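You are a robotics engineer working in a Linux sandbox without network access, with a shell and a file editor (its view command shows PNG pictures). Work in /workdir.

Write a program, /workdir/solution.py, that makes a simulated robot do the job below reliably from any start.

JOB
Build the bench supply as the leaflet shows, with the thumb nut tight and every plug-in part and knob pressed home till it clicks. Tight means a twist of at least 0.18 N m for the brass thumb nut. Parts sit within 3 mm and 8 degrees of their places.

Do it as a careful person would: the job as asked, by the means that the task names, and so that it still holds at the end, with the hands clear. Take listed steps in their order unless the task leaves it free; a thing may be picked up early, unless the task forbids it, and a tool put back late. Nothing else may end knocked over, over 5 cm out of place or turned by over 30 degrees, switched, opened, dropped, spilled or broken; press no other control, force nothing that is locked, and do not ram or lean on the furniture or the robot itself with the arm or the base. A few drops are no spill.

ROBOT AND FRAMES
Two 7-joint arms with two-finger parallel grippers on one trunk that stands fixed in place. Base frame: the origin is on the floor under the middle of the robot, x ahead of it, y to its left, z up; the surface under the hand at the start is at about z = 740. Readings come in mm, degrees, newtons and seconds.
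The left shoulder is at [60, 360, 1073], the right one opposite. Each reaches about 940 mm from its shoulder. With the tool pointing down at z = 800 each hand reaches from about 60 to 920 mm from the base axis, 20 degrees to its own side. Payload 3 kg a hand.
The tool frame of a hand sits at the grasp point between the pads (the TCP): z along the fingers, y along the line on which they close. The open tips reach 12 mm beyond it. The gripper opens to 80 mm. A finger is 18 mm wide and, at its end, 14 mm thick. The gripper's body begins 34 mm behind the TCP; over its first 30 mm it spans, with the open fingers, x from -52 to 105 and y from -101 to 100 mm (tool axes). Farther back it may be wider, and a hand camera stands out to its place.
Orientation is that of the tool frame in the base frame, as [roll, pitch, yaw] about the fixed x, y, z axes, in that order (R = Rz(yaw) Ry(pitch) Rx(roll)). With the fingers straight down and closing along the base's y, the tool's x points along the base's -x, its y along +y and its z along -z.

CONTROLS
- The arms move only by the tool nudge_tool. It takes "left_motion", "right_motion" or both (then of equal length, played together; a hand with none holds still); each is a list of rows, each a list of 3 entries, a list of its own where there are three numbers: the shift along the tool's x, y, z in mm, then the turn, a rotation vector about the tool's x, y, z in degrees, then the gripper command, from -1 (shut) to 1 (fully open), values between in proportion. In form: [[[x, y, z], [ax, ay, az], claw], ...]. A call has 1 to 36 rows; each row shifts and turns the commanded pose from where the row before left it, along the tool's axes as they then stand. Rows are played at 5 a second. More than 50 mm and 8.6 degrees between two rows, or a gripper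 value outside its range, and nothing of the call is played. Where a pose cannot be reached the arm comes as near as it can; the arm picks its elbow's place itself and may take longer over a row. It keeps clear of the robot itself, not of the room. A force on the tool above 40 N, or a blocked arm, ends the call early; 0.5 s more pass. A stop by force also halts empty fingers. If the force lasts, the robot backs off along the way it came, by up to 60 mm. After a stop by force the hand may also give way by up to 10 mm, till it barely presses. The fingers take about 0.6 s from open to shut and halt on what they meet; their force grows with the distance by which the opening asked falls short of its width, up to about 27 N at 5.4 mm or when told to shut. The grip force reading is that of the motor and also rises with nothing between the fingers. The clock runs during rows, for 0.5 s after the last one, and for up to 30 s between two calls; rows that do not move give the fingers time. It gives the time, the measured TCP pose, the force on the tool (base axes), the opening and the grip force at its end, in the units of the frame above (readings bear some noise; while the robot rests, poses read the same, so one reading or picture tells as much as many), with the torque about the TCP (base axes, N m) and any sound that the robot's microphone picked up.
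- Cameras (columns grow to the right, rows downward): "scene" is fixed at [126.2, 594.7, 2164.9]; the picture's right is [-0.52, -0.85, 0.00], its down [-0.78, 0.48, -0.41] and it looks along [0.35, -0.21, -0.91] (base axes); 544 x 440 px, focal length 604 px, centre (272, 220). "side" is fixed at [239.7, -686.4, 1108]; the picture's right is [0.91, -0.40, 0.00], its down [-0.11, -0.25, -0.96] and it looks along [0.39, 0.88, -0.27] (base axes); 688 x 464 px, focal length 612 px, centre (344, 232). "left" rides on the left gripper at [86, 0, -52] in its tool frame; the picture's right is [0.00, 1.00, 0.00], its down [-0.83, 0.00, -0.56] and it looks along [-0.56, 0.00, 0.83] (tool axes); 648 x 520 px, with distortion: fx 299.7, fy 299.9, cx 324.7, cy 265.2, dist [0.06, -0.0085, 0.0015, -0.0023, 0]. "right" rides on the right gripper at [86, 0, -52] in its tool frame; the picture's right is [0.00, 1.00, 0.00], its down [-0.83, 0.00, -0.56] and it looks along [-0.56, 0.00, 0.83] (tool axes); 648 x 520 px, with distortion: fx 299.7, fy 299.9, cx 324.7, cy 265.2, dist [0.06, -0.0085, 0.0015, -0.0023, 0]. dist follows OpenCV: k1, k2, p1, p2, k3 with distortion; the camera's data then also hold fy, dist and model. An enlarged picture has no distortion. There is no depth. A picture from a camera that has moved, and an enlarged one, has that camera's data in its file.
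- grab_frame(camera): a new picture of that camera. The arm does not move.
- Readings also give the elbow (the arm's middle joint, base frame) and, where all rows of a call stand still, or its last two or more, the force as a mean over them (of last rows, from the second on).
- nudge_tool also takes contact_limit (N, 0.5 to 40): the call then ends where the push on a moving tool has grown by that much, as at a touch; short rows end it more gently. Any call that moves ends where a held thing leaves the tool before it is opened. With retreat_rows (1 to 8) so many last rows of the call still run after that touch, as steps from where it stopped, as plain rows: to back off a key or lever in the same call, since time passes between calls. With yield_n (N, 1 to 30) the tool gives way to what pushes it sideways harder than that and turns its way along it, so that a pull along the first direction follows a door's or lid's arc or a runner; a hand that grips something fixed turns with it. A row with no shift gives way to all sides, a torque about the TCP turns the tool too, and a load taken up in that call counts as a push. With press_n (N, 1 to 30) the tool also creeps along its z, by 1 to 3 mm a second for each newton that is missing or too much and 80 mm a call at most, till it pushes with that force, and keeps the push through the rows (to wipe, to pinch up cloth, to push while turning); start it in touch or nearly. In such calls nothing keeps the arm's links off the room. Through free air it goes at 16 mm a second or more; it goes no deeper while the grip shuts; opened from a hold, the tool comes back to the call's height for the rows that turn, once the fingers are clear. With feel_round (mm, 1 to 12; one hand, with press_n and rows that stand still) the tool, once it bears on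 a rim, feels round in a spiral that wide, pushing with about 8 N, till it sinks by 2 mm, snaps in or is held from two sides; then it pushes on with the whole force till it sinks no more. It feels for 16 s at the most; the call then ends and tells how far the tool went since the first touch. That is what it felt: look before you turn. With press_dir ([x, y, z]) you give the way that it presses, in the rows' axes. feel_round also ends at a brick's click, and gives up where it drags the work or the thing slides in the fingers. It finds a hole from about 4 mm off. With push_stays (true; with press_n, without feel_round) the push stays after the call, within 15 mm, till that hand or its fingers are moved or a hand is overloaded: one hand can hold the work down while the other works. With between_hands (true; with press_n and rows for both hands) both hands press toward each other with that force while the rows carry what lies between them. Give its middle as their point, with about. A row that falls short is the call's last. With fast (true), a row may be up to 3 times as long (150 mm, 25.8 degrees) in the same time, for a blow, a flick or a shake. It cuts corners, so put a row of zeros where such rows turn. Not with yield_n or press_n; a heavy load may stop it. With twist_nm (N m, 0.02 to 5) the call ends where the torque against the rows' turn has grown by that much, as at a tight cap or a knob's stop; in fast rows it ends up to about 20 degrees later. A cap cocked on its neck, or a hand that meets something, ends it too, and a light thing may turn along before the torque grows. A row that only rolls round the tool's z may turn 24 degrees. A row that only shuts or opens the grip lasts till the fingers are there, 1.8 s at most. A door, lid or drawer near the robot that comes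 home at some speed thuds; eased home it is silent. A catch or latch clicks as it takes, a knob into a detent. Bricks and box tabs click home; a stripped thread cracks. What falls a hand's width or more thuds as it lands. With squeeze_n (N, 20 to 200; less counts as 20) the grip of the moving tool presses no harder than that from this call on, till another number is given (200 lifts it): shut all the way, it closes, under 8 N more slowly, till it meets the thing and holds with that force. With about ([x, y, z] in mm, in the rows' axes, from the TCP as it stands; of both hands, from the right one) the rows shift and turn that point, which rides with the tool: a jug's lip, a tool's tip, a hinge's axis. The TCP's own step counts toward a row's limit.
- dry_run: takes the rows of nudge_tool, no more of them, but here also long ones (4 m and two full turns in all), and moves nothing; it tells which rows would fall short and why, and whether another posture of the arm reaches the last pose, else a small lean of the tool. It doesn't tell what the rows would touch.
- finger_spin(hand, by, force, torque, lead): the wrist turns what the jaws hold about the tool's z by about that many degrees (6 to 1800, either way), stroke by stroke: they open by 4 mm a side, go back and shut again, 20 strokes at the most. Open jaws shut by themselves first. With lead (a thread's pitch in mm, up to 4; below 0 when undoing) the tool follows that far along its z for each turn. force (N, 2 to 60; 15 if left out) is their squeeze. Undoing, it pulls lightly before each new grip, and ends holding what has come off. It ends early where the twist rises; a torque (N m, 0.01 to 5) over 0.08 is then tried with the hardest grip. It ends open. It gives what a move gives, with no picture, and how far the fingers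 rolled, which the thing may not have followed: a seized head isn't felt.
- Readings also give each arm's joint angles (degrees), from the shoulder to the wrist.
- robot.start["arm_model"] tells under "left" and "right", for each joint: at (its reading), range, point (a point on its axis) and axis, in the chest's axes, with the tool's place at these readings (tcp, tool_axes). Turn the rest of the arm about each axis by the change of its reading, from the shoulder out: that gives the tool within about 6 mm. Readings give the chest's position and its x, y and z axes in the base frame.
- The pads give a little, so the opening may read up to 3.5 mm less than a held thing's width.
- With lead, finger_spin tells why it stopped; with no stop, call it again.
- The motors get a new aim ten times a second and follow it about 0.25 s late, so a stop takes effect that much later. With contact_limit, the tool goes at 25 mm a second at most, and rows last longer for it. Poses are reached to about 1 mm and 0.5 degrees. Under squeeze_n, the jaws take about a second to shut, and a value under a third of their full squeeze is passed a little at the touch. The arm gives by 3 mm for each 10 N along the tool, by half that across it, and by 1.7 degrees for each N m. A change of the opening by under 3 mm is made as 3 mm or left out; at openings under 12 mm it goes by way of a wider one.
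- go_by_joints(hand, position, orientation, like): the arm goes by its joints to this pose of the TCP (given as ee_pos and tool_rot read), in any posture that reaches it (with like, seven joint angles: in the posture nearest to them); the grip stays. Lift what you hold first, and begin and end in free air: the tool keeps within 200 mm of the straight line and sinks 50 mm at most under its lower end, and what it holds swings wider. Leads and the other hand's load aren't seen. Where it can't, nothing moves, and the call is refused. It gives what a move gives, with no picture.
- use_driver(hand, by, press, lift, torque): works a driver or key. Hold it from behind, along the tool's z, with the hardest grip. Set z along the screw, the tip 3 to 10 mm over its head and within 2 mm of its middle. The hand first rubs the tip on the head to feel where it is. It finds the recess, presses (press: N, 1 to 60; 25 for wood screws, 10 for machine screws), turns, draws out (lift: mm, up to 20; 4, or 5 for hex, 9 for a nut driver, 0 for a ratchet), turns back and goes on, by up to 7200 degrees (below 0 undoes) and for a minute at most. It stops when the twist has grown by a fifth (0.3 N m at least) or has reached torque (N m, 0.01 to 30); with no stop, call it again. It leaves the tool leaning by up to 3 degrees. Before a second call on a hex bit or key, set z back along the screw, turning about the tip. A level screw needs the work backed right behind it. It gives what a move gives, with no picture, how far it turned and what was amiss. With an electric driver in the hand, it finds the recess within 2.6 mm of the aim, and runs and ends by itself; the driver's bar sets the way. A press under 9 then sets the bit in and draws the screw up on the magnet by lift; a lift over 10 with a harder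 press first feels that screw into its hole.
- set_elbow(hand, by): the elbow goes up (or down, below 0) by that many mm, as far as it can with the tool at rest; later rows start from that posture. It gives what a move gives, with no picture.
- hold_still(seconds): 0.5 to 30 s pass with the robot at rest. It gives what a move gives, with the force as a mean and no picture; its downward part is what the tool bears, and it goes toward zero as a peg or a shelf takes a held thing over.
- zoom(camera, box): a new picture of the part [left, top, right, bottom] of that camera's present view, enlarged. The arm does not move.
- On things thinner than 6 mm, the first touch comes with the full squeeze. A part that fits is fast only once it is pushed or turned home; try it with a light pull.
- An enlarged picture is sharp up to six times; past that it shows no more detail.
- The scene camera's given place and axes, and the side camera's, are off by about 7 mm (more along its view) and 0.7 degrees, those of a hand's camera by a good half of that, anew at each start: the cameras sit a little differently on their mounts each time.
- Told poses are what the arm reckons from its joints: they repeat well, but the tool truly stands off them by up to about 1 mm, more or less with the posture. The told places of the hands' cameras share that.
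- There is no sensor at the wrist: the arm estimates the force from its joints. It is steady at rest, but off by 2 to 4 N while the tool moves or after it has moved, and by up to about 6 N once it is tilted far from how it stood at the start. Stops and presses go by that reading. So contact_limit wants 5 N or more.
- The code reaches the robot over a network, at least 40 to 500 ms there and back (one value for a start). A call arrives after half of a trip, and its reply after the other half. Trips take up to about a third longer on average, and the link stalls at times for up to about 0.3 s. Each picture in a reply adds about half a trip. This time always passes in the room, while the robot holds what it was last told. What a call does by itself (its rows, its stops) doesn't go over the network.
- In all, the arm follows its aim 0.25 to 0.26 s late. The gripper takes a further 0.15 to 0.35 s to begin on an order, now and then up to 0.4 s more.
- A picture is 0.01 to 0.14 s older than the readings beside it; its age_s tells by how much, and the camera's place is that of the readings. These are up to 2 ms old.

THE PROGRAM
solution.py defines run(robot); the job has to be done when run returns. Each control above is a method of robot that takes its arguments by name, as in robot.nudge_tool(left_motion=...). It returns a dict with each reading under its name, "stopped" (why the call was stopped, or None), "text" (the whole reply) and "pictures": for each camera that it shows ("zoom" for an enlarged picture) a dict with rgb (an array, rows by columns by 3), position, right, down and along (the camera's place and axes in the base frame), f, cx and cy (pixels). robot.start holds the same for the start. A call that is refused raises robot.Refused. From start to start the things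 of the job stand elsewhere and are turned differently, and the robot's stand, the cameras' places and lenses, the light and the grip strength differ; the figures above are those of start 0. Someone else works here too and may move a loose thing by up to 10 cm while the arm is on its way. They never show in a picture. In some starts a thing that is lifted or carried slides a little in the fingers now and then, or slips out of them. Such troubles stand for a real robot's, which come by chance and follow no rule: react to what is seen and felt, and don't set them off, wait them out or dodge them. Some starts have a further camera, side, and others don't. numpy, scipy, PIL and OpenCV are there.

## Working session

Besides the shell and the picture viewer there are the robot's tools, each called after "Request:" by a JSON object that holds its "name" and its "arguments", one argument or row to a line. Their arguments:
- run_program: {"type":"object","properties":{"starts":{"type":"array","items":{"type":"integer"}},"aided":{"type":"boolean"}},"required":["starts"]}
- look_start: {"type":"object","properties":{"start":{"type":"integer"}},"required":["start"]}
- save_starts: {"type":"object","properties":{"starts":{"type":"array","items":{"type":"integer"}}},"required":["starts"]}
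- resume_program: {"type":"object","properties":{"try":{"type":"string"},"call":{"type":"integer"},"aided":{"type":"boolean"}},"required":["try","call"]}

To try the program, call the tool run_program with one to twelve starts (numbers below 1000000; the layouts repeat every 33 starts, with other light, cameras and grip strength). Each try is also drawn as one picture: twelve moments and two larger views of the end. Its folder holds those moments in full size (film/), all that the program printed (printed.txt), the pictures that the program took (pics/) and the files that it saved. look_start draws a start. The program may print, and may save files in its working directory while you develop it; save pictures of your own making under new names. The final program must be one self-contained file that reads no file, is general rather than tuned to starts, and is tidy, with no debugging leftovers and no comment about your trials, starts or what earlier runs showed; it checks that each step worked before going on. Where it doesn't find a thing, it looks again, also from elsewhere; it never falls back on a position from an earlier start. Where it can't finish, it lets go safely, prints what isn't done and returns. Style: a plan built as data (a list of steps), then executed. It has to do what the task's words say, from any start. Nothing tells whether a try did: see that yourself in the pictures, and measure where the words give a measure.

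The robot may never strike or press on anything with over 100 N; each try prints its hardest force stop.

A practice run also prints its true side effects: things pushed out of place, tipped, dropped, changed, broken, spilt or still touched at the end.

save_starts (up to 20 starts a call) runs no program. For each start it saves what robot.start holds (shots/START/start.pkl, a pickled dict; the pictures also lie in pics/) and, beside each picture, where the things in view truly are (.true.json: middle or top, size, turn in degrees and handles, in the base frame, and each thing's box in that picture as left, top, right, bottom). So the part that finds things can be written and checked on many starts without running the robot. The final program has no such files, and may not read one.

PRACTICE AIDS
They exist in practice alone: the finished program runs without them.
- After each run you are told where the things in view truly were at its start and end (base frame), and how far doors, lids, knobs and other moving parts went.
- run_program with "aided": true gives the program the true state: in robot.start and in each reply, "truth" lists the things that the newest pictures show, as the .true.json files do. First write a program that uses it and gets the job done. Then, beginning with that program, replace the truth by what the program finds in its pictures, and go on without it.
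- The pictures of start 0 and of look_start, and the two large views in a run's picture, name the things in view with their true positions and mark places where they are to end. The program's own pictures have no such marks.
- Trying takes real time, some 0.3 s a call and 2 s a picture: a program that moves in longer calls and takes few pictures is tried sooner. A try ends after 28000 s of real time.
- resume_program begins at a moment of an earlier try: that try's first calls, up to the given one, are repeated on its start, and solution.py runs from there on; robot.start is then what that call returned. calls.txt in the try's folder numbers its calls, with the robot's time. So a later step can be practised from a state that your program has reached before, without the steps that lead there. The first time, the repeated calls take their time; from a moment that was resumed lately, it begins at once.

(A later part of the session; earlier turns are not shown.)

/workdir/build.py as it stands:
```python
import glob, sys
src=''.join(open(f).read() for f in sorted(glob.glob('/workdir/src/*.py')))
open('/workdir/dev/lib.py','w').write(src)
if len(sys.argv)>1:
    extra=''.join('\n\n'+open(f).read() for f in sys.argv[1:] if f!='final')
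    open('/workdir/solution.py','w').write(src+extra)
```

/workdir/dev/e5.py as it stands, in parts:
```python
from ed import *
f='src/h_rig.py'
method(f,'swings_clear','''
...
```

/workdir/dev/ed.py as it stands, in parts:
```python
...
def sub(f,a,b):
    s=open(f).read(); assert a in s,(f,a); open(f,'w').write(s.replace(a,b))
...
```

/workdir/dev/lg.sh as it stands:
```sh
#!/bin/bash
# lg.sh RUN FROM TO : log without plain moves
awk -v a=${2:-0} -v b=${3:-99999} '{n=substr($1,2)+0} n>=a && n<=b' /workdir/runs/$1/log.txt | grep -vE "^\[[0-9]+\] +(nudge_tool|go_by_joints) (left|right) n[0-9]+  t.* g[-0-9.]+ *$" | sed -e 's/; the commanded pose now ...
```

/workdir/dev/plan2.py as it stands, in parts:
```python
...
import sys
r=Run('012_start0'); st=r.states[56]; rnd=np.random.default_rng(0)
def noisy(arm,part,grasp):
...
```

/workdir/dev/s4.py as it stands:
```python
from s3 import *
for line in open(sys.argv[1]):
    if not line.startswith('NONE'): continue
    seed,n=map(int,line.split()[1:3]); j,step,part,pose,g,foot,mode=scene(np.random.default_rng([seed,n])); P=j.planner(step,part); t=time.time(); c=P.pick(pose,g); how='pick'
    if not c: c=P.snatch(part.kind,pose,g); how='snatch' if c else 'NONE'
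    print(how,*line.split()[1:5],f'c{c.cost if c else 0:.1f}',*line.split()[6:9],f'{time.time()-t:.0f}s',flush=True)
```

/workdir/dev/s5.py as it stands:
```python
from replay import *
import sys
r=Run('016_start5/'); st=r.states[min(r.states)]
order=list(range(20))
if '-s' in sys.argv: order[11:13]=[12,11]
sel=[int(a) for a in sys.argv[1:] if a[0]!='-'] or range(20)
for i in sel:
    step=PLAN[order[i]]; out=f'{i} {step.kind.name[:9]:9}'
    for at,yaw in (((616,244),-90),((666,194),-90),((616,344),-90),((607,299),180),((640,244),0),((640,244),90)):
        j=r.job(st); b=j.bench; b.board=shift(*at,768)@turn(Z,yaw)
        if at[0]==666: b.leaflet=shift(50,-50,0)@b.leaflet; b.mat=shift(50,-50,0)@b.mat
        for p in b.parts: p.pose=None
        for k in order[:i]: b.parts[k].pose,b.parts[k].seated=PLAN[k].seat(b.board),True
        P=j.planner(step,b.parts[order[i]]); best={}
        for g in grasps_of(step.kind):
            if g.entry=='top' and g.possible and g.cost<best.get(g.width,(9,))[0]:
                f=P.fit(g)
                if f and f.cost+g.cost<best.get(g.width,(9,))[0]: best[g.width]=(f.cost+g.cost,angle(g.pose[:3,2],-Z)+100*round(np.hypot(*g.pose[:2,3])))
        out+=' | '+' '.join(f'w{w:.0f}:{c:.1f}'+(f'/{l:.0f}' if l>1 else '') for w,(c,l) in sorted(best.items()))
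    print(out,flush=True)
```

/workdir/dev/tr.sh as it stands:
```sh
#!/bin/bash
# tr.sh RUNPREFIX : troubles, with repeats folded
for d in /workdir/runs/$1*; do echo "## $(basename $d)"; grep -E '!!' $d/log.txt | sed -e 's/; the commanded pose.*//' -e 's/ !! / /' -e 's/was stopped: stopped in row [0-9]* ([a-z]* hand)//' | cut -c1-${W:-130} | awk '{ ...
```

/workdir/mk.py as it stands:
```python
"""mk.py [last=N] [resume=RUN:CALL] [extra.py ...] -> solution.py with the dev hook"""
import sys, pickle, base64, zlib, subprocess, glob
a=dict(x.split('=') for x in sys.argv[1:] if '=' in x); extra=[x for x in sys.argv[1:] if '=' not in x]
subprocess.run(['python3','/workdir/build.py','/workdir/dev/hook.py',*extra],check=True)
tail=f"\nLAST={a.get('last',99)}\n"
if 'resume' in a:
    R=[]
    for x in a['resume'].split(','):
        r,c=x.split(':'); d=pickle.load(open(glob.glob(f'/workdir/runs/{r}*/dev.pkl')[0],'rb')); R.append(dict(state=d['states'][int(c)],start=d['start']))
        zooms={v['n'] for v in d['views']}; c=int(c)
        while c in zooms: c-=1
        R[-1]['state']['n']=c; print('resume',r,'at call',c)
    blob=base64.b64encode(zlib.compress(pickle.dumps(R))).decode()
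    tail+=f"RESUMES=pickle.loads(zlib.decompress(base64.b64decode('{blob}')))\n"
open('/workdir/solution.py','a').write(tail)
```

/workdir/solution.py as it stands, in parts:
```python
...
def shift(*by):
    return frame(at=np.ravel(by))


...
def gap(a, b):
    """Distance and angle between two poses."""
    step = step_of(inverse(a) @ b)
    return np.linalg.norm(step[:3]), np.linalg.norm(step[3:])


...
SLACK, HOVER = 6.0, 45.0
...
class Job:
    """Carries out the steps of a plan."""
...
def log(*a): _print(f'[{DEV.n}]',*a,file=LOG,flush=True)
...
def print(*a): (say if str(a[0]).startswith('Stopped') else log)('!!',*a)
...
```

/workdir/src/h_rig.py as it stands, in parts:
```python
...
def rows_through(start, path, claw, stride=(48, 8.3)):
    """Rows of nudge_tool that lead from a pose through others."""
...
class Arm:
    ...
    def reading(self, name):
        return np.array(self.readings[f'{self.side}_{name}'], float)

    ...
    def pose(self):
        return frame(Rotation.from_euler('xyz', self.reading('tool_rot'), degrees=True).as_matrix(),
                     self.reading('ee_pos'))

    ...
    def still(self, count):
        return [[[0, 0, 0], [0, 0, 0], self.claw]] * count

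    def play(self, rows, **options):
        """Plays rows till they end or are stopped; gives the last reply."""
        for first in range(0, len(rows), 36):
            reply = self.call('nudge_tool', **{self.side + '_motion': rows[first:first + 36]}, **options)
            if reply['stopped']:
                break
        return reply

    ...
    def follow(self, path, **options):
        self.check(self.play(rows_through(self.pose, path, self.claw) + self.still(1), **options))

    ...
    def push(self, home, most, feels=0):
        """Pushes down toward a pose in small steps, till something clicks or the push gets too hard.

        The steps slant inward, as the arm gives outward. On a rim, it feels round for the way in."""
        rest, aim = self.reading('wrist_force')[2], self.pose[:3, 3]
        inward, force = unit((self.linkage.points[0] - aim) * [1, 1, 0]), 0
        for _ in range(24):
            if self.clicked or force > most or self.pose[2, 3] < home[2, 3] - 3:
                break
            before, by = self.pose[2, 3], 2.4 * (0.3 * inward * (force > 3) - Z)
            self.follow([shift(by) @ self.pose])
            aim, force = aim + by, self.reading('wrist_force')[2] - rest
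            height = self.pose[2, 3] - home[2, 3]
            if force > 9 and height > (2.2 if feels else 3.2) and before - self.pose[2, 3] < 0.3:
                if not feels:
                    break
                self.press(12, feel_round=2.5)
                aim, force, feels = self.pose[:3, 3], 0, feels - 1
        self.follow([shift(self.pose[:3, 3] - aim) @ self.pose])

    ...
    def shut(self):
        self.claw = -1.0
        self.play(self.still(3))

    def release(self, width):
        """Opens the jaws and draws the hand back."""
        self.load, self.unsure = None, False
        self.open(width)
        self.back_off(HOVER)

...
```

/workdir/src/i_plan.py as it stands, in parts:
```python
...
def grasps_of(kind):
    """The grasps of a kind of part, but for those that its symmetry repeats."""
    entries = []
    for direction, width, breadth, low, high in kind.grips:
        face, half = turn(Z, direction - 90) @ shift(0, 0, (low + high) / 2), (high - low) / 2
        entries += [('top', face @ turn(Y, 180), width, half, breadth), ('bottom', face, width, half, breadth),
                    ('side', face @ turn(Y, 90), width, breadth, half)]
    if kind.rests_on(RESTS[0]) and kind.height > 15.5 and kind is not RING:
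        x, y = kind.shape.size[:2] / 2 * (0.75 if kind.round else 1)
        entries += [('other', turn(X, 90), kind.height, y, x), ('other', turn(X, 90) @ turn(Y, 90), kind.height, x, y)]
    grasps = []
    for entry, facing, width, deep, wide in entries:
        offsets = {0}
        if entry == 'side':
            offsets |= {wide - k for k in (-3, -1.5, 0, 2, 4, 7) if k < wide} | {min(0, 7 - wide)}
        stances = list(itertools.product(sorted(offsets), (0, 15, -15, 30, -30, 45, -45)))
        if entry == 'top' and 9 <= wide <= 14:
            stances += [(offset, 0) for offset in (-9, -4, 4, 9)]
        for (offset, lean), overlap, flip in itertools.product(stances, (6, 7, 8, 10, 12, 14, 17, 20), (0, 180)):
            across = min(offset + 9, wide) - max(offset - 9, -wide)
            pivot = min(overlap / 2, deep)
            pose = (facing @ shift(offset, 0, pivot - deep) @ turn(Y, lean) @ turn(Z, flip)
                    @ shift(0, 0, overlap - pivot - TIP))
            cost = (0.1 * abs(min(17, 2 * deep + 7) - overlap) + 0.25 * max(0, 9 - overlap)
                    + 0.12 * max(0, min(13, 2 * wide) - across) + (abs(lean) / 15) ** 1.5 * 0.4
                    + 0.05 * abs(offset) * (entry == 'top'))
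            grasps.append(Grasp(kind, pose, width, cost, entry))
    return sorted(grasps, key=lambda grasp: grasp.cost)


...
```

```bash
cd /workdir; python3 - <<'E'
import sys; sys.path.insert(0,'dev')
from ed import *
f='src/h_rig.py'
sub(f,'''            self.follow([shift(by) @ self.pose])
            aim, force''','''            if self.play(rows_through(self.pose, [shift(by) @ self.pose], self.claw) + self.still(2))['stopped']:
                return
            aim, force''')
E
cat > dev/exp_nut.py <<'E'
_screw=Job.screw
def screw(self,step,seat,opening):
    _screw(self,step,seat,opening); L=self.left
    L.follow([L.pose@shift(0,0,HOVER)],contact_limit=8); L.shut(); out=[]
    L.play([[[0,0,0],[0,0,0.5],-1]]+L.still(3)); M0=L.reading('moment')[2]; y0=L.pose
    for i in range(10):
        L.play([[[0,0,0],[0,0,1+0.5*i],-1]]+L.still(3)); M=L.reading('moment')[2]-M0; out.append(f'{gap(y0,L.pose)[1]:.1f}:{M:.2f}')
        if abs(M)>0.4: break
    log('EXP nut',' '.join(out)); L.release(opening+6)
Job.screw=screw
E
python3 mk.py dev/exp_nut.py; cd /tmp && python3 -c "
import runpy; runpy.run_path('/workdir/solution.py'); print('ok')"; cd /workdir/dev; sed -i "s/r=Run('012_start0'); st=r.states\[56\]/r=Run('016_start0\/'); st=r.states[min(r.states)]/" plan2.py; timeout 500 python3 plan2.py 3 4 6 7 11 12 13 16 18 | cut -c1-200
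```

```text
ok
3 fan r0 left top w18 p[-0.   0.  27.4] lean0 c0.0 C0.3 fit 8.0 ok 16/16 0s
3 fan r1 right side w18 p[-0.  22.3  0. ] lean90 c0.0 C1.8 -> room6.0 top w18 p[-0.  -0.  27.4] lean0 c0.0 fit 8.0 ok 8/8 8 1s
3 fan r2 right side w54 p[-7.3  0.   0. ] lean90 c0.3 C2.2 -> room5.0 top w54 p[-0.   0.  27.4] lean0 c0.0 fit 8.0 ok 8/8 8 1s
4 regulator r0 left top w40 p[-0.   0.  15.3] lean0 c0.0 C0.3 fit 8.0 ok 16/16 0s
4 regulator r1 right side w40 p[ -0.    9.3 -13. ] lean90 c0.3 C2.3 -> room5.3 top w40 p[ 0.  -4.  15.3] lean0 c0.0 fit 8.0 ok 8/8 8 3s
4 regulator r2 right side w22 p[-15.3   0.  -13. ] lean90 c0.0 C1.9 -> room7.0 top w22 p[-0.   0.  15.3] lean0 c0.0 fit 8.0 ok 8/8 8 1s
6 rectifier r0 left top w28 p[-0.   0.  13.2] lean0 c1.5 C2.6 fit 2.0 ok 16/16 3s
6 rectifier r1 right side w28 p[ -0.    9.3 -11.2] lean90 c0.8 C5.2 -> room4.0 top w28 p[ 0.  -4.  14.2] lean0 c0.0 fit 3.0 ok 8/8 8 25s
6 rectifier r2 right side w28 p[ -0.    9.3 -11.2] lean90 c0.8 C5.0 -> room4.0 top w28 p[-0.   0.  14.2] lean0 c0.0 fit 3.0 ok 8/8 8 18s
7 capacitor r0 left top w22 p[-0.   0.  12.2] lean0 c0.0 C0.3 fit 6.5 ok 16/16 2s
7 capacitor r1 right side w22 p[ -0.    4.3 -13.1] lean90 c0.1 C2.9 -> room3.0 top w22 p[-0.  -0.  12.2] lean0 c0.0 fit 6.5 ok 8/8 8 5s
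11 relay r0 left top w20 p[-0.   0.  12.4] lean0 c0.0 C0.3 fit 7.4 ok 16/16 0s
11 relay r1 right side w20 p[ -0.    8.3 -13. ] lean90 c0.0 C2.0 -> room4.0 top w20 p[ 0.  -4.  12.4] lean0 c0.0 fit 7.4 ok 8/8 8 2s
11 relay r2 right side w26 p[ -5.3   0.  -13. ] lean90 c0.0 C2.9 -> room3.3 top w20 p[-0.   0.  12.4] lean0 c0.0 fit 7.4 ok 8/8 8 8s
12 relay r0 left top w26 p[ 1.4  0.  15.2] lean15 c0.7 C1.2 fit 5.9 ok 16/16 2s
12 relay r1 right side w20 p[ -0.    8.3 -10. ] lean90 c0.0 C4.1 -> room6.5 top w26 p[ 0.  -0.  19.4] lean0 c0.0 fit 4.4 ok 8/8 8 33s
12 relay r2 right side w26 p[ -5.3   0.  -13. ] lean90 c0.0 C2.9 -> room4.9 top w26 p[ 1.4  0.  15.2] lean15 c0.0 fit 5.9 ok 8/8 8 7s
13 red fuse r1 right side w10 p[-0.  16.3  2.9] lean90 c0.7 C3.2 -> room4.0 top w10 p[ 0.  -9.  11.2] lean0 c0.0 fit 4.0 ok 8/8 8 8s
13 red fuse r2 right side w30 p[-8.7  0.  -7.2] lean90 c1.9 C4.9 -> room4.0 top w30 p[-0.   0.  18.2] lean0 c0.0 fit 8.0 ok 8/8 8 4s
16 terminal r0 left top w14 p[-0.   0.  13.6] lean0 c0.7 C1.1 fit 5.0 ok 16/16 2s
16 terminal r1 right side w22 p[ -0.    9.3 -11.6] lean90 c1.2 C4.5 -> room4.0 top w22 p[-0.   0.  13.6] lean0 c0.0 fit 3.8 ok 8/8 8 11s
16 terminal r2 right side w14 p[-6.3  0.  -9.6] lean90 c0.2 C3.2 -> room2.0 top w14 p[-0.   0.  13.6] lean0 c0.0 fit 5.0 ok 8/8 8 11s
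18 red knob r0 left top w22 p[-0.   0.   8.2] lean0 c0.5 C0.8 fit 5.3 ok 16/16 3s
18 red knob r1 right side w22 p[ -0.    4.3 -12.1] lean90 c0.9 C5.0 -> room2.0 top w22 p[-0.  -0.  12.2] lean0 c0.0 fit 6.4 ok 8/8 8 15s
```

```bash
cd /workdir; sed -i "s/+ 0.05 \* abs(offset) \* (entry == 'top'))/+ 0.1 * abs(offset) * (entry == 'top'))/" src/i_plan.py; python3 mk.py dev/exp_nut.py
```

```text
(no output)
```

Request:
{"name": "run_program", "arguments": {
  "starts": [2,5,9,11,12,13,14,15,16,17],
  "aided": true
}}

```text
start 2: the program ran to its end; ended at 571 s after 311 calls; force stops 1, the hardest at 62 N; side effects: supply clamp is still touched; picture: runs/021_start2/film.png
truly, at the start (base frame, mm): supply chassis middle [616.0, 244.0, 786.0], turned -90.0 degrees; ring transformer middle [714.0, 551.0, 766.0], turned -107.0 degrees; clamp disc middle [831.0, 527.0, 746.0], turned 130.0 degrees; brass thumb nut middle [689.0, 475.0, 759.0], turned 54.0 degrees; finned regulator middle [454.0, 3.0, 751.0], turned 85.0 degrees; finned regulator middle [584.0, -144.0, 763.0], turned 155.0 degrees; fan cassette middle [681.0, -61.0, 761.0], turned 130.0 degrees; square rectifier middle [469.0, 393.0, 748.0], turned 123.0 degrees; blue capacitor middle [739.0, 677.0, 751.0], turned -107.0 degrees; blue capacitor middle [544.0, 496.0, 763.0], turned 89.0 degrees; blue capacitor middle [442.0, 336.0, 751.0], turned 70.0 degrees; blue capacitor middle [819.0, 649.0, 751.0], turned -13.0 degrees; orange relay middle [470.0, 149.0, 756.0], turned -162.0 degrees; orange relay middle [456.0, -44.0, 750.0], turned -107.0 degrees; red blade fuse middle [581.0, 475.0, 757.0], turned 121.0 degrees; blue blade fuse middle [575.0, 661.0, 745.0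], turned 4.0 degrees
truly, at the end (base frame, mm): supply chassis middle [403.0, 635.0, 787.0], turned 131.0 degrees; ring transformer middle [424.0, 517.0, 783.0], turned 114.0 degrees; clamp disc middle [378.0, 558.0, 990.0], turned -149.0 degrees; brass thumb nut middle [683.0, 480.0, 759.0], turned 54.0 degrees; finned regulator middle [454.0, 3.0, 751.0], turned 85.0 degrees; finned regulator middle [581.0, -139.0, 763.0], turned 155.0 degrees; fan cassette middle [678.0, -56.0, 761.0], turned 158.0 degrees; square rectifier middle [466.0, 394.0, 748.0], turned 124.0 degrees; blue capacitor middle [739.0, 677.0, 751.0], turned -107.0 degrees; blue capacitor middle [538.0, 499.0, 763.0], turned -91.0 degrees; blue capacitor middle [349.0, 391.0, 751.0], turned 151.0 degrees; blue capacitor middle [819.0, 649.0, 751.0], turned -13.0 degrees; orange relay middle [465.0, 152.0, 756.0], turned -159.0 degrees; orange relay middle [456.0, -44.0, 750.0], turned -107.0 degrees; red blade fuse middle [575.0, 480.0, 757.0], turned 122.0 degrees; blue blade fuse middle [574.0, 664.0, 745.0], turned -2.0 degrees
[305] !! Stopped, as too many tries. Not done: clamp disc, thumb nut, fan, regulator, regulator, rectifier, capacitor, capacitor, capacitor, capacitor, relay, relay, red fuse, blue fuse, yellow fuse, terminal, terminal, red knob, white knob
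[311] real 664s, 116 pictures

start 5: the program ran to its end; ended at 1548 s after 871 calls; force stops 0; side effects: none; picture: runs/021_start5/film.png
truly, at the start (base frame, mm): supply chassis middle [608.0, 299.0, 786.0], turned -179.0 degrees; ring transformer middle [763.0, 638.0, 766.0], turned -14.0 degrees; clamp disc middle [610.0, 672.0, 746.0], turned 76.0 degrees; brass thumb nut middle [670.0, 459.0, 759.0], turned 36.0 degrees; finned regulator middle [778.0, -146.0, 763.0], turned 8.0 degrees; finned regulator middle [729.0, 71.0, 763.0], turned 52.0 degrees; fan cassette middle [580.0, -103.0, 761.0], turned 98.0 degrees; square rectifier middle [494.0, 522.0, 760.0], turned 97.0 degrees; blue capacitor middle [787.0, 558.0, 763.0], turned 95.0 degrees; blue capacitor middle [606.0, 432.0, 763.0], turned -178.0 degrees; blue capacitor middle [443.0, 347.0, 751.0], turned 92.0 degrees; blue capacitor middle [463.0, 575.0, 751.0], turned 111.0 degrees; orange relay middle [774.0, -5.0, 762.0], turned 50.0 degrees; orange relay middle [760.0, -86.0, 762.0], turned 1.0 degrees; red blade fuse middle [841.0, 471.0, 745.0], turned -62.0 degrees; blue blade fuse middle [757.0, 710.0, 745.0], turned 61.0 degrees
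truly, at the end (base frame, mm): supply chassis middle [608.0, 299.0, 786.0], turned -179.0 degrees; ring transformer middle [712.0, 241.0, 782.0], turned 69.0 degrees; clamp disc middle [711.0, 240.0, 802.0], turned 138.0 degrees; brass thumb nut middle [712.0, 240.0, 815.0], turned -34.0 degrees; finned regulator middle [564.0, 238.0, 788.0], turned -179.0 degrees; finned regulator middle [629.0, 239.0, 788.0], turned 1.0 degrees; fan cassette middle [497.0, 238.0, 800.0], turned -179.0 degrees; square rectifier middle [726.0, 306.0, 776.0], turned 1.0 degrees; blue capacitor middle [560.0, 300.0, 786.0], turned -4.0 degrees; blue capacitor middle [639.0, 301.0, 787.0], turned -178.0 degrees; blue capacitor middle [680.0, 302.0, 786.0], turned 164.0 degrees; blue capacitor middle [600.0, 301.0, 786.0], turned 84.0 degrees; orange relay middle [483.0, 304.0, 785.0], turned -179.0 degrees; orange relay middle [520.0, 304.0, 786.0], turned 1.0 degrees; red blade fuse middle [897.0, 463.0, 745.0], turned -61.0 degrees; blue blade fuse middle [757.0, 710.0, 745.0], turned 61.0 degrees
[864] !! Stopped, as too many tries. Not done: red fuse, blue fuse, yellow fuse, terminal, terminal, red knob, white knob
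[871] real 1936s, 195 pictures

start 9: the program ran to its end; ended at 2045 s after 1195 calls; force stops 0; side effects: none; picture: runs/021_start9/film.png
truly, at the start (base frame, mm): supply chassis middle [666.0, 194.0, 786.0], turned -90.0 degrees; ring transformer middle [841.0, 603.0, 762.0], turned -99.0 degrees; clamp disc middle [647.0, 598.0, 757.0], turned 58.0 degrees; brass thumb nut middle [764.0, 543.0, 759.0], turned 141.0 degrees; finned regulator middle [703.0, -150.0, 763.0], turned 53.0 degrees; finned regulator middle [559.0, -11.0, 763.0], turned 102.0 degrees; fan cassette middle [523.0, -163.0, 757.0], turned -180.0 degrees; square rectifier middle [626.0, 443.0, 760.0], turned -77.0 degrees; blue capacitor middle [674.0, 555.0, 763.0], turned 104.0 degrees; blue capacitor middle [773.0, 408.0, 763.0], turned 172.0 degrees; blue capacitor middle [503.0, 342.0, 751.0], turned 67.0 degrees; blue capacitor middle [533.0, 627.0, 751.0], turned 151.0 degrees; orange relay middle [584.0, -179.0, 762.0], turned -62.0 degrees; orange relay middle [870.0, -155.0, 750.0], turned -106.0 degrees; red blade fuse middle [762.0, 614.0, 749.0], turned 73.0 degrees; blue blade fuse middle [556.0, 563.0, 757.0], turned -40.0 degrees
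truly, at the end (base frame, mm): supply chassis middle [664.0, 195.0, 786.0], turned -90.0 degrees; ring transformer middle [725.0, 297.0, 782.0], turned 83.0 degrees; clamp disc middle [725.0, 298.0, 802.0], turned -49.0 degrees; brass thumb nut middle [725.0, 297.0, 815.0], turned 116.0 degrees; finned regulator middle [724.0, 149.0, 788.0], turned 90.0 degrees; finned regulator middle [725.0, 214.0, 788.0], turned 90.0 degrees; fan cassette middle [724.0, 82.0, 800.0], turned 90.0 degrees; square rectifier middle [659.0, 313.0, 776.0], turned 0.0 degrees; blue capacitor middle [662.0, 187.0, 786.0], turned -65.0 degrees; blue capacitor middle [663.0, 227.0, 786.0], turned 0.0 degrees; blue capacitor middle [662.0, 268.0, 787.0], turned -47.0 degrees; blue capacitor middle [662.0, 147.0, 787.0], turned 115.0 degrees; orange relay middle [658.0, 70.0, 785.0], turned -90.0 degrees; orange relay middle [658.0, 108.0, 785.0], turned -90.0 degrees; red blade fuse middle [601.0, 317.0, 787.0], turned -90.0 degrees; blue blade fuse middle [601.0, 283.0, 787.0], turned -90.0 degrees
[1195] real 2400s, 237 pictures

start 11: the program ran to its end; ended at 2522 s after 1133 calls; force stops 0; side effects: none; picture: runs/021_start11/film.png
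truly, at the start (base frame, mm): supply chassis middle [616.0, 344.0, 786.0], turned -90.0 degrees; ring transformer middle [531.0, 796.0, 754.0], turned 24.0 degrees; clamp disc middle [372.0, 743.0, 746.0], turned 64.0 degrees; brass thumb nut middle [629.0, 731.0, 759.0], turned 1.0 degrees; finned regulator middle [556.0, 24.0, 763.0], turned 5.0 degrees; finned regulator middle [502.0, 144.0, 763.0], turned 117.0 degrees; fan cassette middle [840.0, -5.0, 749.0], turned 119.0 degrees; square rectifier middle [565.0, 725.0, 760.0], turned -102.0 degrees; blue capacitor middle [563.0, 579.0, 763.0], turned -103.0 degrees; blue capacitor middle [482.0, 369.0, 759.0], turned -180.0 degrees; blue capacitor middle [786.0, 715.0, 763.0], turned -152.0 degrees; blue capacitor middle [742.0, 382.0, 763.0], turned -133.0 degrees; orange relay middle [764.0, 48.0, 762.0], turned 123.0 degrees; orange relay middle [747.0, 159.0, 762.0], turned -121.0 degrees; red blade fuse middle [468.0, 397.0, 745.0], turned -31.0 degrees; blue blade fuse middle [734.0, 307.0, 757.0], turned 175.0 degrees
truly, at the end (base frame, mm): supply chassis middle [616.0, 344.0, 786.0], turned -90.0 degrees; ring transformer middle [677.0, 447.0, 782.0], turned 84.0 degrees; clamp disc middle [676.0, 447.0, 802.0], turned 3.0 degrees; brass thumb nut middle [677.0, 447.0, 815.0], turned 38.0 degrees; finned regulator middle [676.0, 299.0, 788.0], turned -90.0 degrees; finned regulator middle [676.0, 364.0, 788.0], turned 90.0 degrees; fan cassette middle [676.0, 232.0, 800.0], turned 90.0 degrees; square rectifier middle [611.0, 462.0, 776.0], turned -180.0 degrees; blue capacitor middle [614.0, 336.0, 786.0], turned 119.0 degrees; blue capacitor middle [613.0, 416.0, 787.0], turned 141.0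 degrees; blue capacitor middle [614.0, 296.0, 786.0], turned -46.0 degrees; blue capacitor middle [614.0, 376.0, 786.0], turned 143.0 degrees; orange relay middle [610.0, 257.0, 785.0], turned -90.0 degrees; orange relay middle [609.0, 219.0, 785.0], turned -90.0 degrees; red blade fuse middle [552.0, 466.0, 787.0], turned 90.0 degrees; blue blade fuse middle [553.0, 432.0, 786.0], turned -90.0 degrees
[1133] real 2798s, 221 pictures

start 12: the program ran to its end; ended at 1500 s after 718 calls; force stops 0; side effects: none; picture: runs/021_start12/film.png
truly, at the start (base frame, mm): supply chassis middle [616.0, 194.0, 786.0], turned -90.0 degrees; ring transformer middle [673.0, 602.0, 764.0], turned 82.0 degrees; clamp disc middle [721.0, 510.0, 758.0], turned -150.0 degrees; brass thumb nut middle [811.0, 580.0, 747.0], turned 90.0 degrees; finned regulator middle [785.0, -51.0, 763.0], turned -10.0 degrees; finned regulator middle [745.0, 198.0, 763.0], turned -36.0 degrees; fan cassette middle [744.0, 26.0, 761.0], turned 128.0 degrees; square rectifier middle [466.0, 359.0, 748.0], turned -80.0 degrees; blue capacitor middle [601.0, 593.0, 763.0], turned 128.0 degrees; blue capacitor middle [830.0, 498.0, 751.0], turned -34.0 degrees; blue capacitor middle [466.0, 561.0, 751.0], turned -148.0 degrees; blue capacitor middle [525.0, 510.0, 763.0], turned -55.0 degrees; orange relay middle [462.0, -124.0, 750.0], turned -130.0 degrees; orange relay middle [631.0, -96.0, 762.0], turned 22.0 degrees; red blade fuse middle [502.0, 425.0, 757.0], turned -25.0 degrees; blue blade fuse middle [493.0, 191.0, 757.0], turned 180.0 degrees
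truly, at the end (base frame, mm): supply chassis middle [616.0, 194.0, 786.0], turned -90.0 degrees; ring transformer middle [675.0, 298.0, 782.0], turned -12.0 degrees; clamp disc middle [675.0, 297.0, 802.0], turned 163.0 degrees; brass thumb nut middle [676.0, 297.0, 815.0], turned 55.0 degrees; finned regulator middle [676.0, 149.0, 788.0], turned -90.0 degrees; finned regulator middle [676.0, 214.0, 788.0], turned 90.0 degrees; fan cassette middle [676.0, 82.0, 800.0], turned -90.0 degrees; square rectifier middle [610.0, 312.0, 776.0], turned 90.0 degrees; blue capacitor middle [399.0, 84.0, 751.0], turned -90.0 degrees; blue capacitor middle [830.0, 498.0, 751.0], turned -34.0 degrees; blue capacitor middle [614.0, 226.0, 786.0], turned 38.0 degrees; blue capacitor middle [614.0, 266.0, 786.0], turned 149.0 degrees; orange relay middle [462.0, -124.0, 750.0], turned -130.0 degrees; orange relay middle [631.0, -96.0, 762.0], turned 8.0 degrees; red blade fuse middle [502.0, 425.0, 757.0], turned -25.0 degrees; blue blade fuse middle [493.0, 191.0, 757.0], turned 180.0 degrees
[703] !! Stopped, as too many tries. Not done: capacitor, capacitor, relay, relay, red fuse, blue fuse, yellow fuse, terminal, terminal, red knob, white knob
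[718] real 1566s, 158 pictures

start 13: the program ran to its end; ended at 1678 s after 901 calls; force stops 0; side effects: none; picture: runs/021_start13/film.png
truly, at the start (base frame, mm): supply chassis middle [616.0, 194.0, 786.0], turned -90.0 degrees; ring transformer middle [826.0, 443.0, 754.0], turned -146.0 degrees; clamp disc middle [385.0, 191.0, 746.0], turned -179.0 degrees; brass thumb nut middle [644.0, 591.0, 759.0], turned 159.0 degrees; finned regulator middle [821.0, -90.0, 751.0], turned -23.0 degrees; finned regulator middle [438.0, -85.0, 751.0], turned 110.0 degrees; fan cassette middle [519.0, -161.0, 761.0], turned 95.0 degrees; square rectifier middle [587.0, 605.0, 755.0], turned 172.0 degrees; blue capacitor middle [468.0, 453.0, 751.0], turned -157.0 degrees; blue capacitor middle [747.0, 98.0, 763.0], turned -142.0 degrees; blue capacitor middle [738.0, 462.0, 763.0], turned 76.0 degrees; blue capacitor middle [750.0, 185.0, 763.0], turned -143.0 degrees; orange relay middle [783.0, -248.0, 750.0], turned -110.0 degrees; orange relay middle [697.0, -91.0, 762.0], turned -168.0 degrees; red blade fuse middle [556.0, 431.0, 757.0], turned -60.0 degrees; blue blade fuse middle [453.0, 402.0, 745.0], turned 123.0 degrees
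truly, at the end (base frame, mm): supply chassis middle [616.0, 194.0, 786.0], turned -90.0 degrees; ring transformer middle [676.0, 297.0, 782.0], turned -110.0 degrees; clamp disc middle [676.0, 297.0, 802.0], turned -41.0 degrees; brass thumb nut middle [676.0, 297.0, 815.0], turned 75.0 degrees; finned regulator middle [676.0, 149.0, 788.0], turned -90.0 degrees; finned regulator middle [676.0, 214.0, 788.0], turned 90.0 degrees; fan cassette middle [676.0, 82.0, 800.0], turned 90.0 degrees; square rectifier middle [610.0, 312.0, 776.0], turned 180.0 degrees; blue capacitor middle [614.0, 186.0, 786.0], turned 164.0 degrees; blue capacitor middle [614.0, 266.0, 786.0], turned 154.0 degrees; blue capacitor middle [614.0, 146.0, 789.0], turned -60.0 degrees; blue capacitor middle [614.0, 226.0, 786.0], turned -106.0 degrees; orange relay middle [783.0, -248.0, 750.0], turned -110.0 degrees; orange relay middle [697.0, -91.0, 762.0], turned -168.0 degrees; red blade fuse middle [556.0, 431.0, 757.0], turned -60.0 degrees; blue blade fuse middle [453.0, 402.0, 745.0], turned 123.0 degrees
[895] !! Stopped, as no capacitor is to be seen. Not done: capacitor, relay, relay, red fuse, blue fuse, yellow fuse, terminal, terminal, red knob, white knob
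[901] real 1911s, 229 pictures

start 14: the program ran to its end; ended at 2249 s after 1201 calls; force stops 0; side effects: none; picture: runs/021_start14/film.png
truly, at the start (base frame, mm): supply chassis middle [616.0, 244.0, 786.0], turned -90.0 degrees; ring transformer middle [753.0, 599.0, 766.0], turned 100.0 degrees; clamp disc middle [643.0, 715.0, 746.0], turned -104.0 degrees; brass thumb nut middle [495.0, 439.0, 759.0], turned -179.0 degrees; finned regulator middle [742.0, 147.0, 763.0], turned 180.0 degrees; finned regulator middle [666.0, -195.0, 751.0], turned 9.0 degrees; fan cassette middle [774.0, -131.0, 761.0], turned -70.0 degrees; square rectifier middle [720.0, 524.0, 760.0], turned 44.0 degrees; blue capacitor middle [738.0, 224.0, 763.0], turned -24.0 degrees; blue capacitor middle [414.0, 680.0, 751.0], turned -52.0 degrees; blue capacitor middle [469.0, 515.0, 751.0], turned 159.0 degrees; blue capacitor middle [582.0, 583.0, 763.0], turned -60.0 degrees; orange relay middle [492.0, -90.0, 762.0], turned 178.0 degrees; orange relay middle [580.0, 54.0, 762.0], turned -133.0 degrees; red blade fuse middle [450.0, 282.0, 745.0], turned 81.0 degrees; blue blade fuse middle [544.0, 665.0, 745.0], turned -61.0 degrees
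truly, at the end (base frame, mm): supply chassis middle [616.0, 244.0, 786.0], turned -90.0 degrees; ring transformer middle [677.0, 347.0, 782.0], turned 97.0 degrees; clamp disc middle [676.0, 347.0, 802.0], turned -48.0 degrees; brass thumb nut middle [676.0, 347.0, 815.0], turned -71.0 degrees; finned regulator middle [676.0, 264.0, 788.0], turned 90.0 degrees; finned regulator middle [676.0, 199.0, 788.0], turned 90.0 degrees; fan cassette middle [676.0, 132.0, 800.0], turned -90.0 degrees; square rectifier middle [610.0, 362.0, 776.0], turned 91.0 degrees; blue capacitor middle [613.0, 317.0, 787.0], turned -137.0 degrees; blue capacitor middle [614.0, 196.0, 786.0], turned -131.0 degrees; blue capacitor middle [614.0, 276.0, 786.0], turned 126.0 degrees; blue capacitor middle [614.0, 236.0, 786.0], turned -148.0 degrees; orange relay middle [610.0, 119.0, 785.0], turned -90.0 degrees; orange relay middle [609.0, 157.0, 786.0], turned 89.0 degrees; red blade fuse middle [552.0, 366.0, 786.0], turned -90.0 degrees; blue blade fuse middle [551.0, 332.0, 787.0], turned 90.0 degrees
[1201] real 2561s, 238 pictures

start 15: the program ran to its end; ended at 2743 s after 1234 calls; force stops 0; side effects: none; picture: runs/021_start15/film.png
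truly, at the start (base frame, mm): supply chassis middle [716.0, 194.0, 786.0], turned -90.0 degrees; ring transformer middle [874.0, 552.0, 766.0], turned 4.0 degrees; clamp disc middle [541.0, 331.0, 746.0], turned 46.0 degrees; brass thumb nut middle [790.0, 607.0, 750.0], turned 113.0 degrees; finned regulator middle [539.0, -15.0, 751.0], turned 52.0 degrees; finned regulator middle [672.0, -134.0, 763.0], turned 96.0 degrees; fan cassette middle [912.0, -150.0, 756.0], turned 0.0 degrees; square rectifier middle [927.0, 474.0, 748.0], turned -94.0 degrees; blue capacitor middle [742.0, 445.0, 763.0], turned -59.0 degrees; blue capacitor middle [637.0, 456.0, 763.0], turned 90.0 degrees; blue capacitor middle [670.0, 563.0, 763.0], turned 4.0 degrees; blue capacitor middle [565.0, 533.0, 751.0], turned 54.0 degrees; orange relay middle [775.0, -124.0, 762.0], turned -58.0 degrees; orange relay middle [871.0, -59.0, 762.0], turned 94.0 degrees; red blade fuse middle [833.0, 323.0, 757.0], turned -180.0 degrees; blue blade fuse middle [535.0, 228.0, 745.0], turned -103.0 degrees
truly, at the end (base frame, mm): supply chassis middle [715.0, 194.0, 786.0], turned -90.0 degrees; ring transformer middle [775.0, 298.0, 782.0], turned -60.0 degrees; clamp disc middle [774.0, 297.0, 802.0], turned 137.0 degrees; brass thumb nut middle [775.0, 297.0, 815.0], turned 95.0 degrees; finned regulator middle [775.0, 214.0, 788.0], turned 90.0 degrees; finned regulator middle [775.0, 149.0, 788.0], turned 90.0 degrees; fan cassette middle [775.0, 82.0, 800.0], turned -90.0 degrees; square rectifier middle [709.0, 312.0, 776.0], turned 90.0 degrees; blue capacitor middle [713.0, 186.0, 786.0], turned 111.0 degrees; blue capacitor middle [712.0, 266.0, 787.0], turned 52.0 degrees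; blue capacitor middle [713.0, 146.0, 787.0], turned 160.0 degrees; blue capacitor middle [713.0, 226.0, 786.0], turned -126.0 degrees; orange relay middle [709.0, 69.0, 786.0], turned -90.0 degrees; orange relay middle [709.0, 108.0, 785.0], turned -90.0 degrees; red blade fuse middle [650.0, 316.0, 787.0], turned -90.0 degrees; blue blade fuse middle [651.0, 282.0, 787.0], turned -90.0 degrees
[1234] real 3231s, 230 pictures

start 16: the program ran to its end; ended at 508 s after 227 calls; force stops 0; side effects: none; picture: runs/021_start16/film.png
truly, at the start (base frame, mm): supply chassis middle [616.0, 244.0, 786.0], turned -90.0 degrees; ring transformer middle [605.0, 622.0, 766.0], turned 25.0 degrees; clamp disc middle [856.0, 648.0, 746.0], turned -7.0 degrees; brass thumb nut middle [503.0, 579.0, 759.0], turned -19.0 degrees; finned regulator middle [526.0, 66.0, 763.0], turned 73.0 degrees; finned regulator middle [608.0, -147.0, 763.0], turned 116.0 degrees; fan cassette middle [452.0, 33.0, 749.0], turned 64.0 degrees; square rectifier middle [454.0, 501.0, 748.0], turned 110.0 degrees; blue capacitor middle [700.0, 465.0, 763.0], turned -10.0 degrees; blue capacitor middle [663.0, 680.0, 751.0], turned -19.0 degrees; blue capacitor middle [611.0, 695.0, 751.0], turned -46.0 degrees; blue capacitor middle [442.0, 303.0, 751.0], turned -94.0 degrees; orange relay middle [818.0, -43.0, 750.0], turned 12.0 degrees; orange relay middle [491.0, -120.0, 762.0], turned -179.0 degrees; red blade fuse middle [516.0, 666.0, 745.0], turned -26.0 degrees; blue blade fuse middle [755.0, 224.0, 757.0], turned 57.0 degrees
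truly, at the end (base frame, mm): supply chassis middle [616.0, 244.0, 786.0], turned -90.0 degrees; ring transformer middle [676.0, 348.0, 782.0], turned -30.0 degrees; clamp disc middle [921.0, 675.0, 746.0], turned -28.0 degrees; brass thumb nut middle [503.0, 579.0, 759.0], turned -19.0 degrees; finned regulator middle [526.0, 66.0, 763.0], turned 73.0 degrees; finned regulator middle [608.0, -147.0, 763.0], turned 116.0 degrees; fan cassette middle [452.0, 33.0, 749.0], turned 64.0 degrees; square rectifier middle [454.0, 501.0, 748.0], turned 110.0 degrees; blue capacitor middle [701.0, 464.0, 763.0], turned -13.0 degrees; blue capacitor middle [663.0, 680.0, 751.0], turned -19.0 degrees; blue capacitor middle [611.0, 695.0, 751.0], turned -46.0 degrees; blue capacitor middle [442.0, 303.0, 751.0], turned -94.0 degrees; orange relay middle [818.0, -43.0, 750.0], turned 12.0 degrees; orange relay middle [491.0, -120.0, 762.0], turned -179.0 degrees; red blade fuse middle [516.0, 666.0, 745.0], turned -26.0 degrees; blue blade fuse middle [755.0, 224.0, 757.0], turned 57.0 degrees
[220] !! Stopped, as too many tries. Not done: clamp disc, thumb nut, fan, regulator, regulator, rectifier, capacitor, capacitor, capacitor, capacitor, relay, relay, red fuse, blue fuse, yellow fuse, terminal, terminal, red knob, white knob
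[227] real 547s, 83 pictures

start 17: the program ran to its end; ended at 2207 s after 1105 calls; force stops 0; side effects: none; picture: runs/021_start17/film.png
truly, at the start (base frame, mm): supply chassis middle [666.0, 244.0, 786.0], turned -90.0 degrees; ring transformer middle [806.0, 659.0, 762.0], turned -48.0 degrees; clamp disc middle [659.0, 636.0, 758.0], turned -89.0 degrees; brass thumb nut middle [617.0, 470.0, 759.0], turned 90.0 degrees; finned regulator middle [765.0, -194.0, 751.0], turned -26.0 degrees; finned regulator middle [791.0, 155.0, 763.0], turned 97.0 degrees; fan cassette middle [835.0, -195.0, 749.0], turned -25.0 degrees; square rectifier middle [876.0, 551.0, 748.0], turned -144.0 degrees; blue capacitor middle [744.0, 528.0, 763.0], turned 45.0 degrees; blue capacitor middle [738.0, 677.0, 751.0], turned 42.0 degrees; blue capacitor middle [604.0, 675.0, 751.0], turned 63.0 degrees; blue capacitor middle [688.0, 549.0, 763.0], turned 39.0 degrees; orange relay middle [653.0, -71.0, 762.0], turned 73.0 degrees; orange relay middle [715.0, 21.0, 762.0], turned 142.0 degrees; red blade fuse middle [720.0, 469.0, 757.0], turned -39.0 degrees; blue blade fuse middle [739.0, 583.0, 757.0], turned 57.0 degrees
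truly, at the end (base frame, mm): supply chassis middle [665.0, 245.0, 786.0], turned -90.0 degrees; ring transformer middle [725.0, 348.0, 782.0], turned -133.0 degrees; clamp disc middle [725.0, 348.0, 802.0], turned -89.0 degrees; brass thumb nut middle [725.0, 348.0, 815.0], turned 175.0 degrees; finned regulator middle [725.0, 200.0, 788.0], turned -90.0 degrees; finned regulator middle [725.0, 265.0, 788.0], turned 90.0 degrees; fan cassette middle [725.0, 133.0, 800.0], turned 90.0 degrees; square rectifier middle [659.0, 363.0, 776.0], turned -180.0 degrees; blue capacitor middle [662.0, 277.0, 787.0], turned 73.0 degrees; blue capacitor middle [663.0, 197.0, 786.0], turned -91.0 degrees; blue capacitor middle [663.0, 237.0, 787.0], turned 123.0 degrees; blue capacitor middle [663.0, 317.0, 787.0], turned 152.0 degrees; orange relay middle [658.0, 120.0, 786.0], turned -89.0 degrees; orange relay middle [659.0, 158.0, 785.0], turned 90.0 degrees; red blade fuse middle [601.0, 367.0, 786.0], turned 90.0 degrees; blue blade fuse middle [601.0, 333.0, 787.0], turned 90.0 degrees
[1105] real 2512s, 217 pictures
```

```bash
cd /workdir/dev; ./tr.sh 021; grep -h EXP ../runs/021*/log.txt
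```

```text
## 021_start11
[110] thumb nut: the jaws shut to 0 mm instead of 28 mm
[118] thumb nut: the thumb nut is not where it was seen
[142] thumb nut: it does not enter
## 021_start12
[243] regulator: it has moved in the fingers
[540]..[701] x21 capacitor: it has moved in the fingers
[703] Stopped, as too many tries. Not done: capacitor, capacitor, relay, relay, red fuse, blue fuse, yellow fuse, terminal, termin
## 021_start13
[81] ring transformer: it does not enter
[293] regulator: the left hand was stopped: stopped (left hand): the held thing left the tool
[686] capacitor: it does not click
[694]..[821] x5 capacitor: the capacitor is not where it was seen
[895] Stopped, as no capacitor is to be seen. Not done: capacitor, relay, relay, red fuse, blue fuse, yellow fuse, terminal, termi
## 021_start14
[512] capacitor: the right hand : the held thing left the tool
[535] capacitor: the left hand was stopped: stopped (left hand): the held thing left the tool
[622] capacitor: the right hand was stopped: stopped (right hand): the held thing left the tool
[698] relay: the right hand : the held thing left the tool
[1127] red knob: it has moved in the fingers
## 021_start15
## 021_start16
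[95] clamp disc: the jaws shut to 0 mm instead of 45 mm
[112]..[128] x2 clamp disc: the jaws shut to 0 mm instead of 44 mm
[137] clamp disc: the clamp disc is not where it was seen
[142]..[218] x20 clamp disc: there is no way to take the clamp disc
[220] Stopped, as too many tries. Not done: clamp disc, thumb nut, fan, regulator, regulator, rectifier, capacitor, capacitor, cap
## 021_start17
## 021_start2
[107] clamp disc: the left hand : the force on the tool passed its limit at 62 N (the readings are from after the stop)
[139]..[303] x22 clamp disc: the clamp disc is not where it was seen
[305] Stopped, as too many tries. Not done: clamp disc, thumb nut, fan, regulator, regulator, rectifier, capacitor, capacitor, cap
## 021_start5
[722] red fuse: the jaws shut to 0 mm instead of 33 mm
[730] red fuse: the red fuse is not where it was seen
[736]..[862] x22 red fuse: there is no way to take the red fuse
[864] Stopped, as too many tries. Not done: red fuse, blue fuse, yellow fuse, terminal, terminal, red knob, white knob
## 021_start9
[73] ring transformer: the left hand : the held thing left the tool
[278] regulator: the right hand was stopped: stopped (right hand): the held thing left the tool
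[658] relay: it does not enter
[1063] terminal: the left hand was stopped: stopped (left hand): the held thing left the tool
[187] EXP nut 0.9:0.18 2.7:0.04 4.7:0.07 7.1:0.05 10.3:0.00 13.7:-0.14 18.0:-0.15 22.3:-0.33 27.5:-0.35 32.6:0.07
[155] EXP nut 0.8:0.10 2.0:0.15 4.1:0.07 6.4:0.01 9.6:0.36 13.1:0.22 17.0:0.28 21.9:0.04 26.9:-0.03 32.7:-0.30
[163] EXP nut 1.0:0.01 2.6:-0.06 4.8:0.10 7.4:0.00 10.2:-0.17 14.0:-0.03 18.1:-0.36 22.6:-0.42
[145] EXP nut 0.8:0.12 2.4:0.10 4.2:0.30 6.8:0.20 9.8:0.19 13.2:0.12 17.5:0.20 22.0:-0.06 27.0:0.02 32.9:0.06
[179] EXP nut 0.7:0.08 2.2:-0.21 4.3:0.04 6.9:-0.21 9.9:-0.14 13.5:-0.17 17.6:-0.11 22.3:-0.30 27.2:-0.16 32.1:0.03
[149] EXP nut 1.5:0.16 2.7:0.14 4.8:-0.13 7.5:-0.06 10.5:-0.12 14.1:-0.04 18.1:-0.05 22.6:0.01 27.4:-0.06 32.8:0.02
[151] EXP nut 1.0:0.22 2.2:0.26 4.3:0.30 6.7:0.12 9.5:0.16 13.1:0.21 17.3:0.11 22.0:0.07 27.3:-0.08 32.7:-0.10
[165] EXP nut 0.9:-0.08 2.6:-0.14 4.2:0.24 6.8:-0.05 9.9:0.30 13.3:-0.03 17.4:-0.06 21.9:-0.15 27.1:-0.19 32.8:-0.20
```

```bash
cd /workdir/dev; W=210 ./lg.sh 021_start2 85 175 | grep -vE "go_by_joints" | head -70
```

```text
[88] part clamp disc 0.71/0.93 at [830.7 527.3 746.8] moved [ 1.6 179.7] err[-0.3 0.3 0.8] tilt 0.2/0
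[88] settled [830.7 526.9 746.2] err[-0.3 -0.1 0.2] tilt 0.2/0
[88] plan pick left top w22 lean0 c3.1 at [830.7 526.9 756.1] g[-0. 0. 9.9] 0.6s
[91] part clamp disc 0.72/0.98 at [830.5 526.8 745.1] moved [1.1 0.2] err[-0.5 -0.2 -0.9] tilt 0.0/0
[91] part clamp disc 0.75/0.85 at [830.5 526.4 744.7] moved [0.6 0.5] err[-0.5 -0.6 -1.3] tilt 0.4/0
[91] settled [830.5 526.7 745.3] err[-0.5 -0.3 -0.7] tilt 0.0/0
[91] plan pick left top w22 lean0 c3.2 at [830.5 526.7 756.3] g[-0. 0. 10.9] 0.5s
[94] left n6 {'contact_limit': 8} t184 p[830.5 526.4 756. ] r[-179.9 0.1 90.1] F[0. 1.4 0.3] o28.2 g0.2 
[97] held clamp disc 0.70/0.92 moved [ 0. 0. -1. -0. -0.6 0. ] err[ 0.3 -0.2 -0. ] tilt 0.5/0 0.1s
[97] == fit clamp disc real 266s
[101] held clamp disc 0.47/0.95 moved [-0.2 -0. -0. -0.2 0.9 0.2] err[-0.4 -0.1 -0.1] tilt 1.2/1 0.1s
[101] board [616. 244.3 768.1] yaw -90.0 0.83
[102] left n2 {'contact_limit': 10} t197 p[675.7 347.1 846.6] r[-179.9 0.7 178. ] F[-0.2 -0.9 -0.1] o20.7 g32.2 
[103] held clamp disc 0.38/0.94 moved [ 0.1 -0. -0.1 -0. 0. -0. ] err[-0.5 0.1 -0.8] tilt 0.3/1 0.2s
[103] board [615.6 244.3 768. ] yaw -90.0 0.85
[105] left n19 {'contact_limit': 7} t204 p[676.4 347.3 812.5] r[-179.4 0.6 178. ] F[-0.1 0.3 4.2] o20.7 g31.9 
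[107] left n2 t206 p[678.1 344.2 813.2] r[178. 0.5 178.2] F[ 1.5 -3.8 -0.9] o29.7 g7.1 stopped in row 1 (left hand): the force on the tool passed its limit at 62 N (the readings are from after the stop); the co
[107] !! clamp disc: the left hand was stopped: stopped in row 1 (left hand): the force on the tool passed its limit at 62 N (the readings are from after the stop); the commanded pose is now the measured one
[107] == recover clamp disc real 284s
[133] find 1/1 3s: clamp dis 0.61 [532. 586. 775.] t89
[133] == pick clamp disc real 327s
[133] plan pick left side w46 lean15 c9.1 at [534.1 582.2 778.7] g[-0. 4.3 -4.5] 1.4s
[135] part clamp disc 0.45/0.56 at [536.9 588.3 773.5] moved [ 5.2 113.1] err[ 4.9 -0.7 -87.5] tilt 122.9/15
[139] find 1/1 2s: clamp dis 0.53 [488. 644. 775.] t105
[139] find 1/1 2s: clamp dis 0.53 [488. 644. 775.] t105
[139] !! clamp disc: the clamp disc is not where it was seen
[139] == recover clamp disc real 341s
[141] == pick clamp disc real 344s
[141] plan pick left side w46 lean15 c9.0 at [490. 641. 780.1] g[-0. 4.3 -4.5] 3.5s
[143] part clamp disc 0.45/0.52 at [474.2 638.7 763.6] moved [18.5 58.1] err[-12.8 -2.3 -97.4] tilt 90.6/15
[147] find 1/1 2s: clamp dis 0.58 [475. 719. 764.] t72
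[147] find 1/1 2s: clamp dis 0.58 [475. 719. 764.] t72
[147] !! clamp disc: the clamp disc is not where it was seen
[147] == recover clamp disc real 365s
[149] == pick clamp disc real 368s
[149] plan pick left side w46 lean18 c9.0 at [470.8 715.6 767. ] g[-0. 4.3 -4.5] 0.9s
[151] part clamp disc 0.25/0.78 at [469.2 721.2 763.7] moved [ 6.4 116.6] err[ -6.8 0.2 -86.3] tilt 82.5/15
[154] find 1/1 2s: clamp dis 0.74 [535. 798. 758.] t118
[154] find 0/0 0s: 
[154] !! clamp disc: the clamp disc is not where it was seen
[154] == recover clamp disc real 378s
[156] == pick clamp disc real 380s
[156] plan pick left side w46 lean28 c10.2 at [533.9 800. 764.1] g[-0. 4.3 -4.5] 0.5s
[158] part clamp disc 0.06/0.41 at [540.9 795.5 758.9] moved [ 6.8 149.5] err[ 12.9 38.5 -74.1] tilt 37.5/25
[161] find 1/1 1s: clamp dis 0.70 [448. 746. 764.] t82
[161] find 0/0 0s: 
[161] !! clamp disc: the clamp disc is not where it was seen
[161] == recover clamp disc real 387s
[163] == pick clamp disc real 389s
[163] plan pick left side w46 lean8 c8.9 at [444.5 742.4 767.9] g[-0. 4.3 -4.5] 0.9s
[165] part clamp disc 0.03/0.80 at [442.7 742.4 760.2] moved [ 7.7 178.3] err[ -5.3 10.4 -88.8] tilt 108.6/12
[169] find 1/1 2s: clamp dis 0.64 [558. 801. 759.] t49
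[169] find 1/1 2s: clamp dis 0.64 [558. 801. 759.] t49
[169] !! clamp disc: the clamp disc is not where it was seen
[169] == recover clamp disc real 401s
[171] == pick clamp disc real 405s
[171] plan pick left side w46 lean41 c9.6 at [558.4 793. 757.7] g[-0. 4.3 -7.2] 0.3s
[175] part clamp disc 0.30/0.52 at [532. 777. 763.4] moved [36. 46.1] err[-13. 11. -28.6] tilt 92.1/40
```

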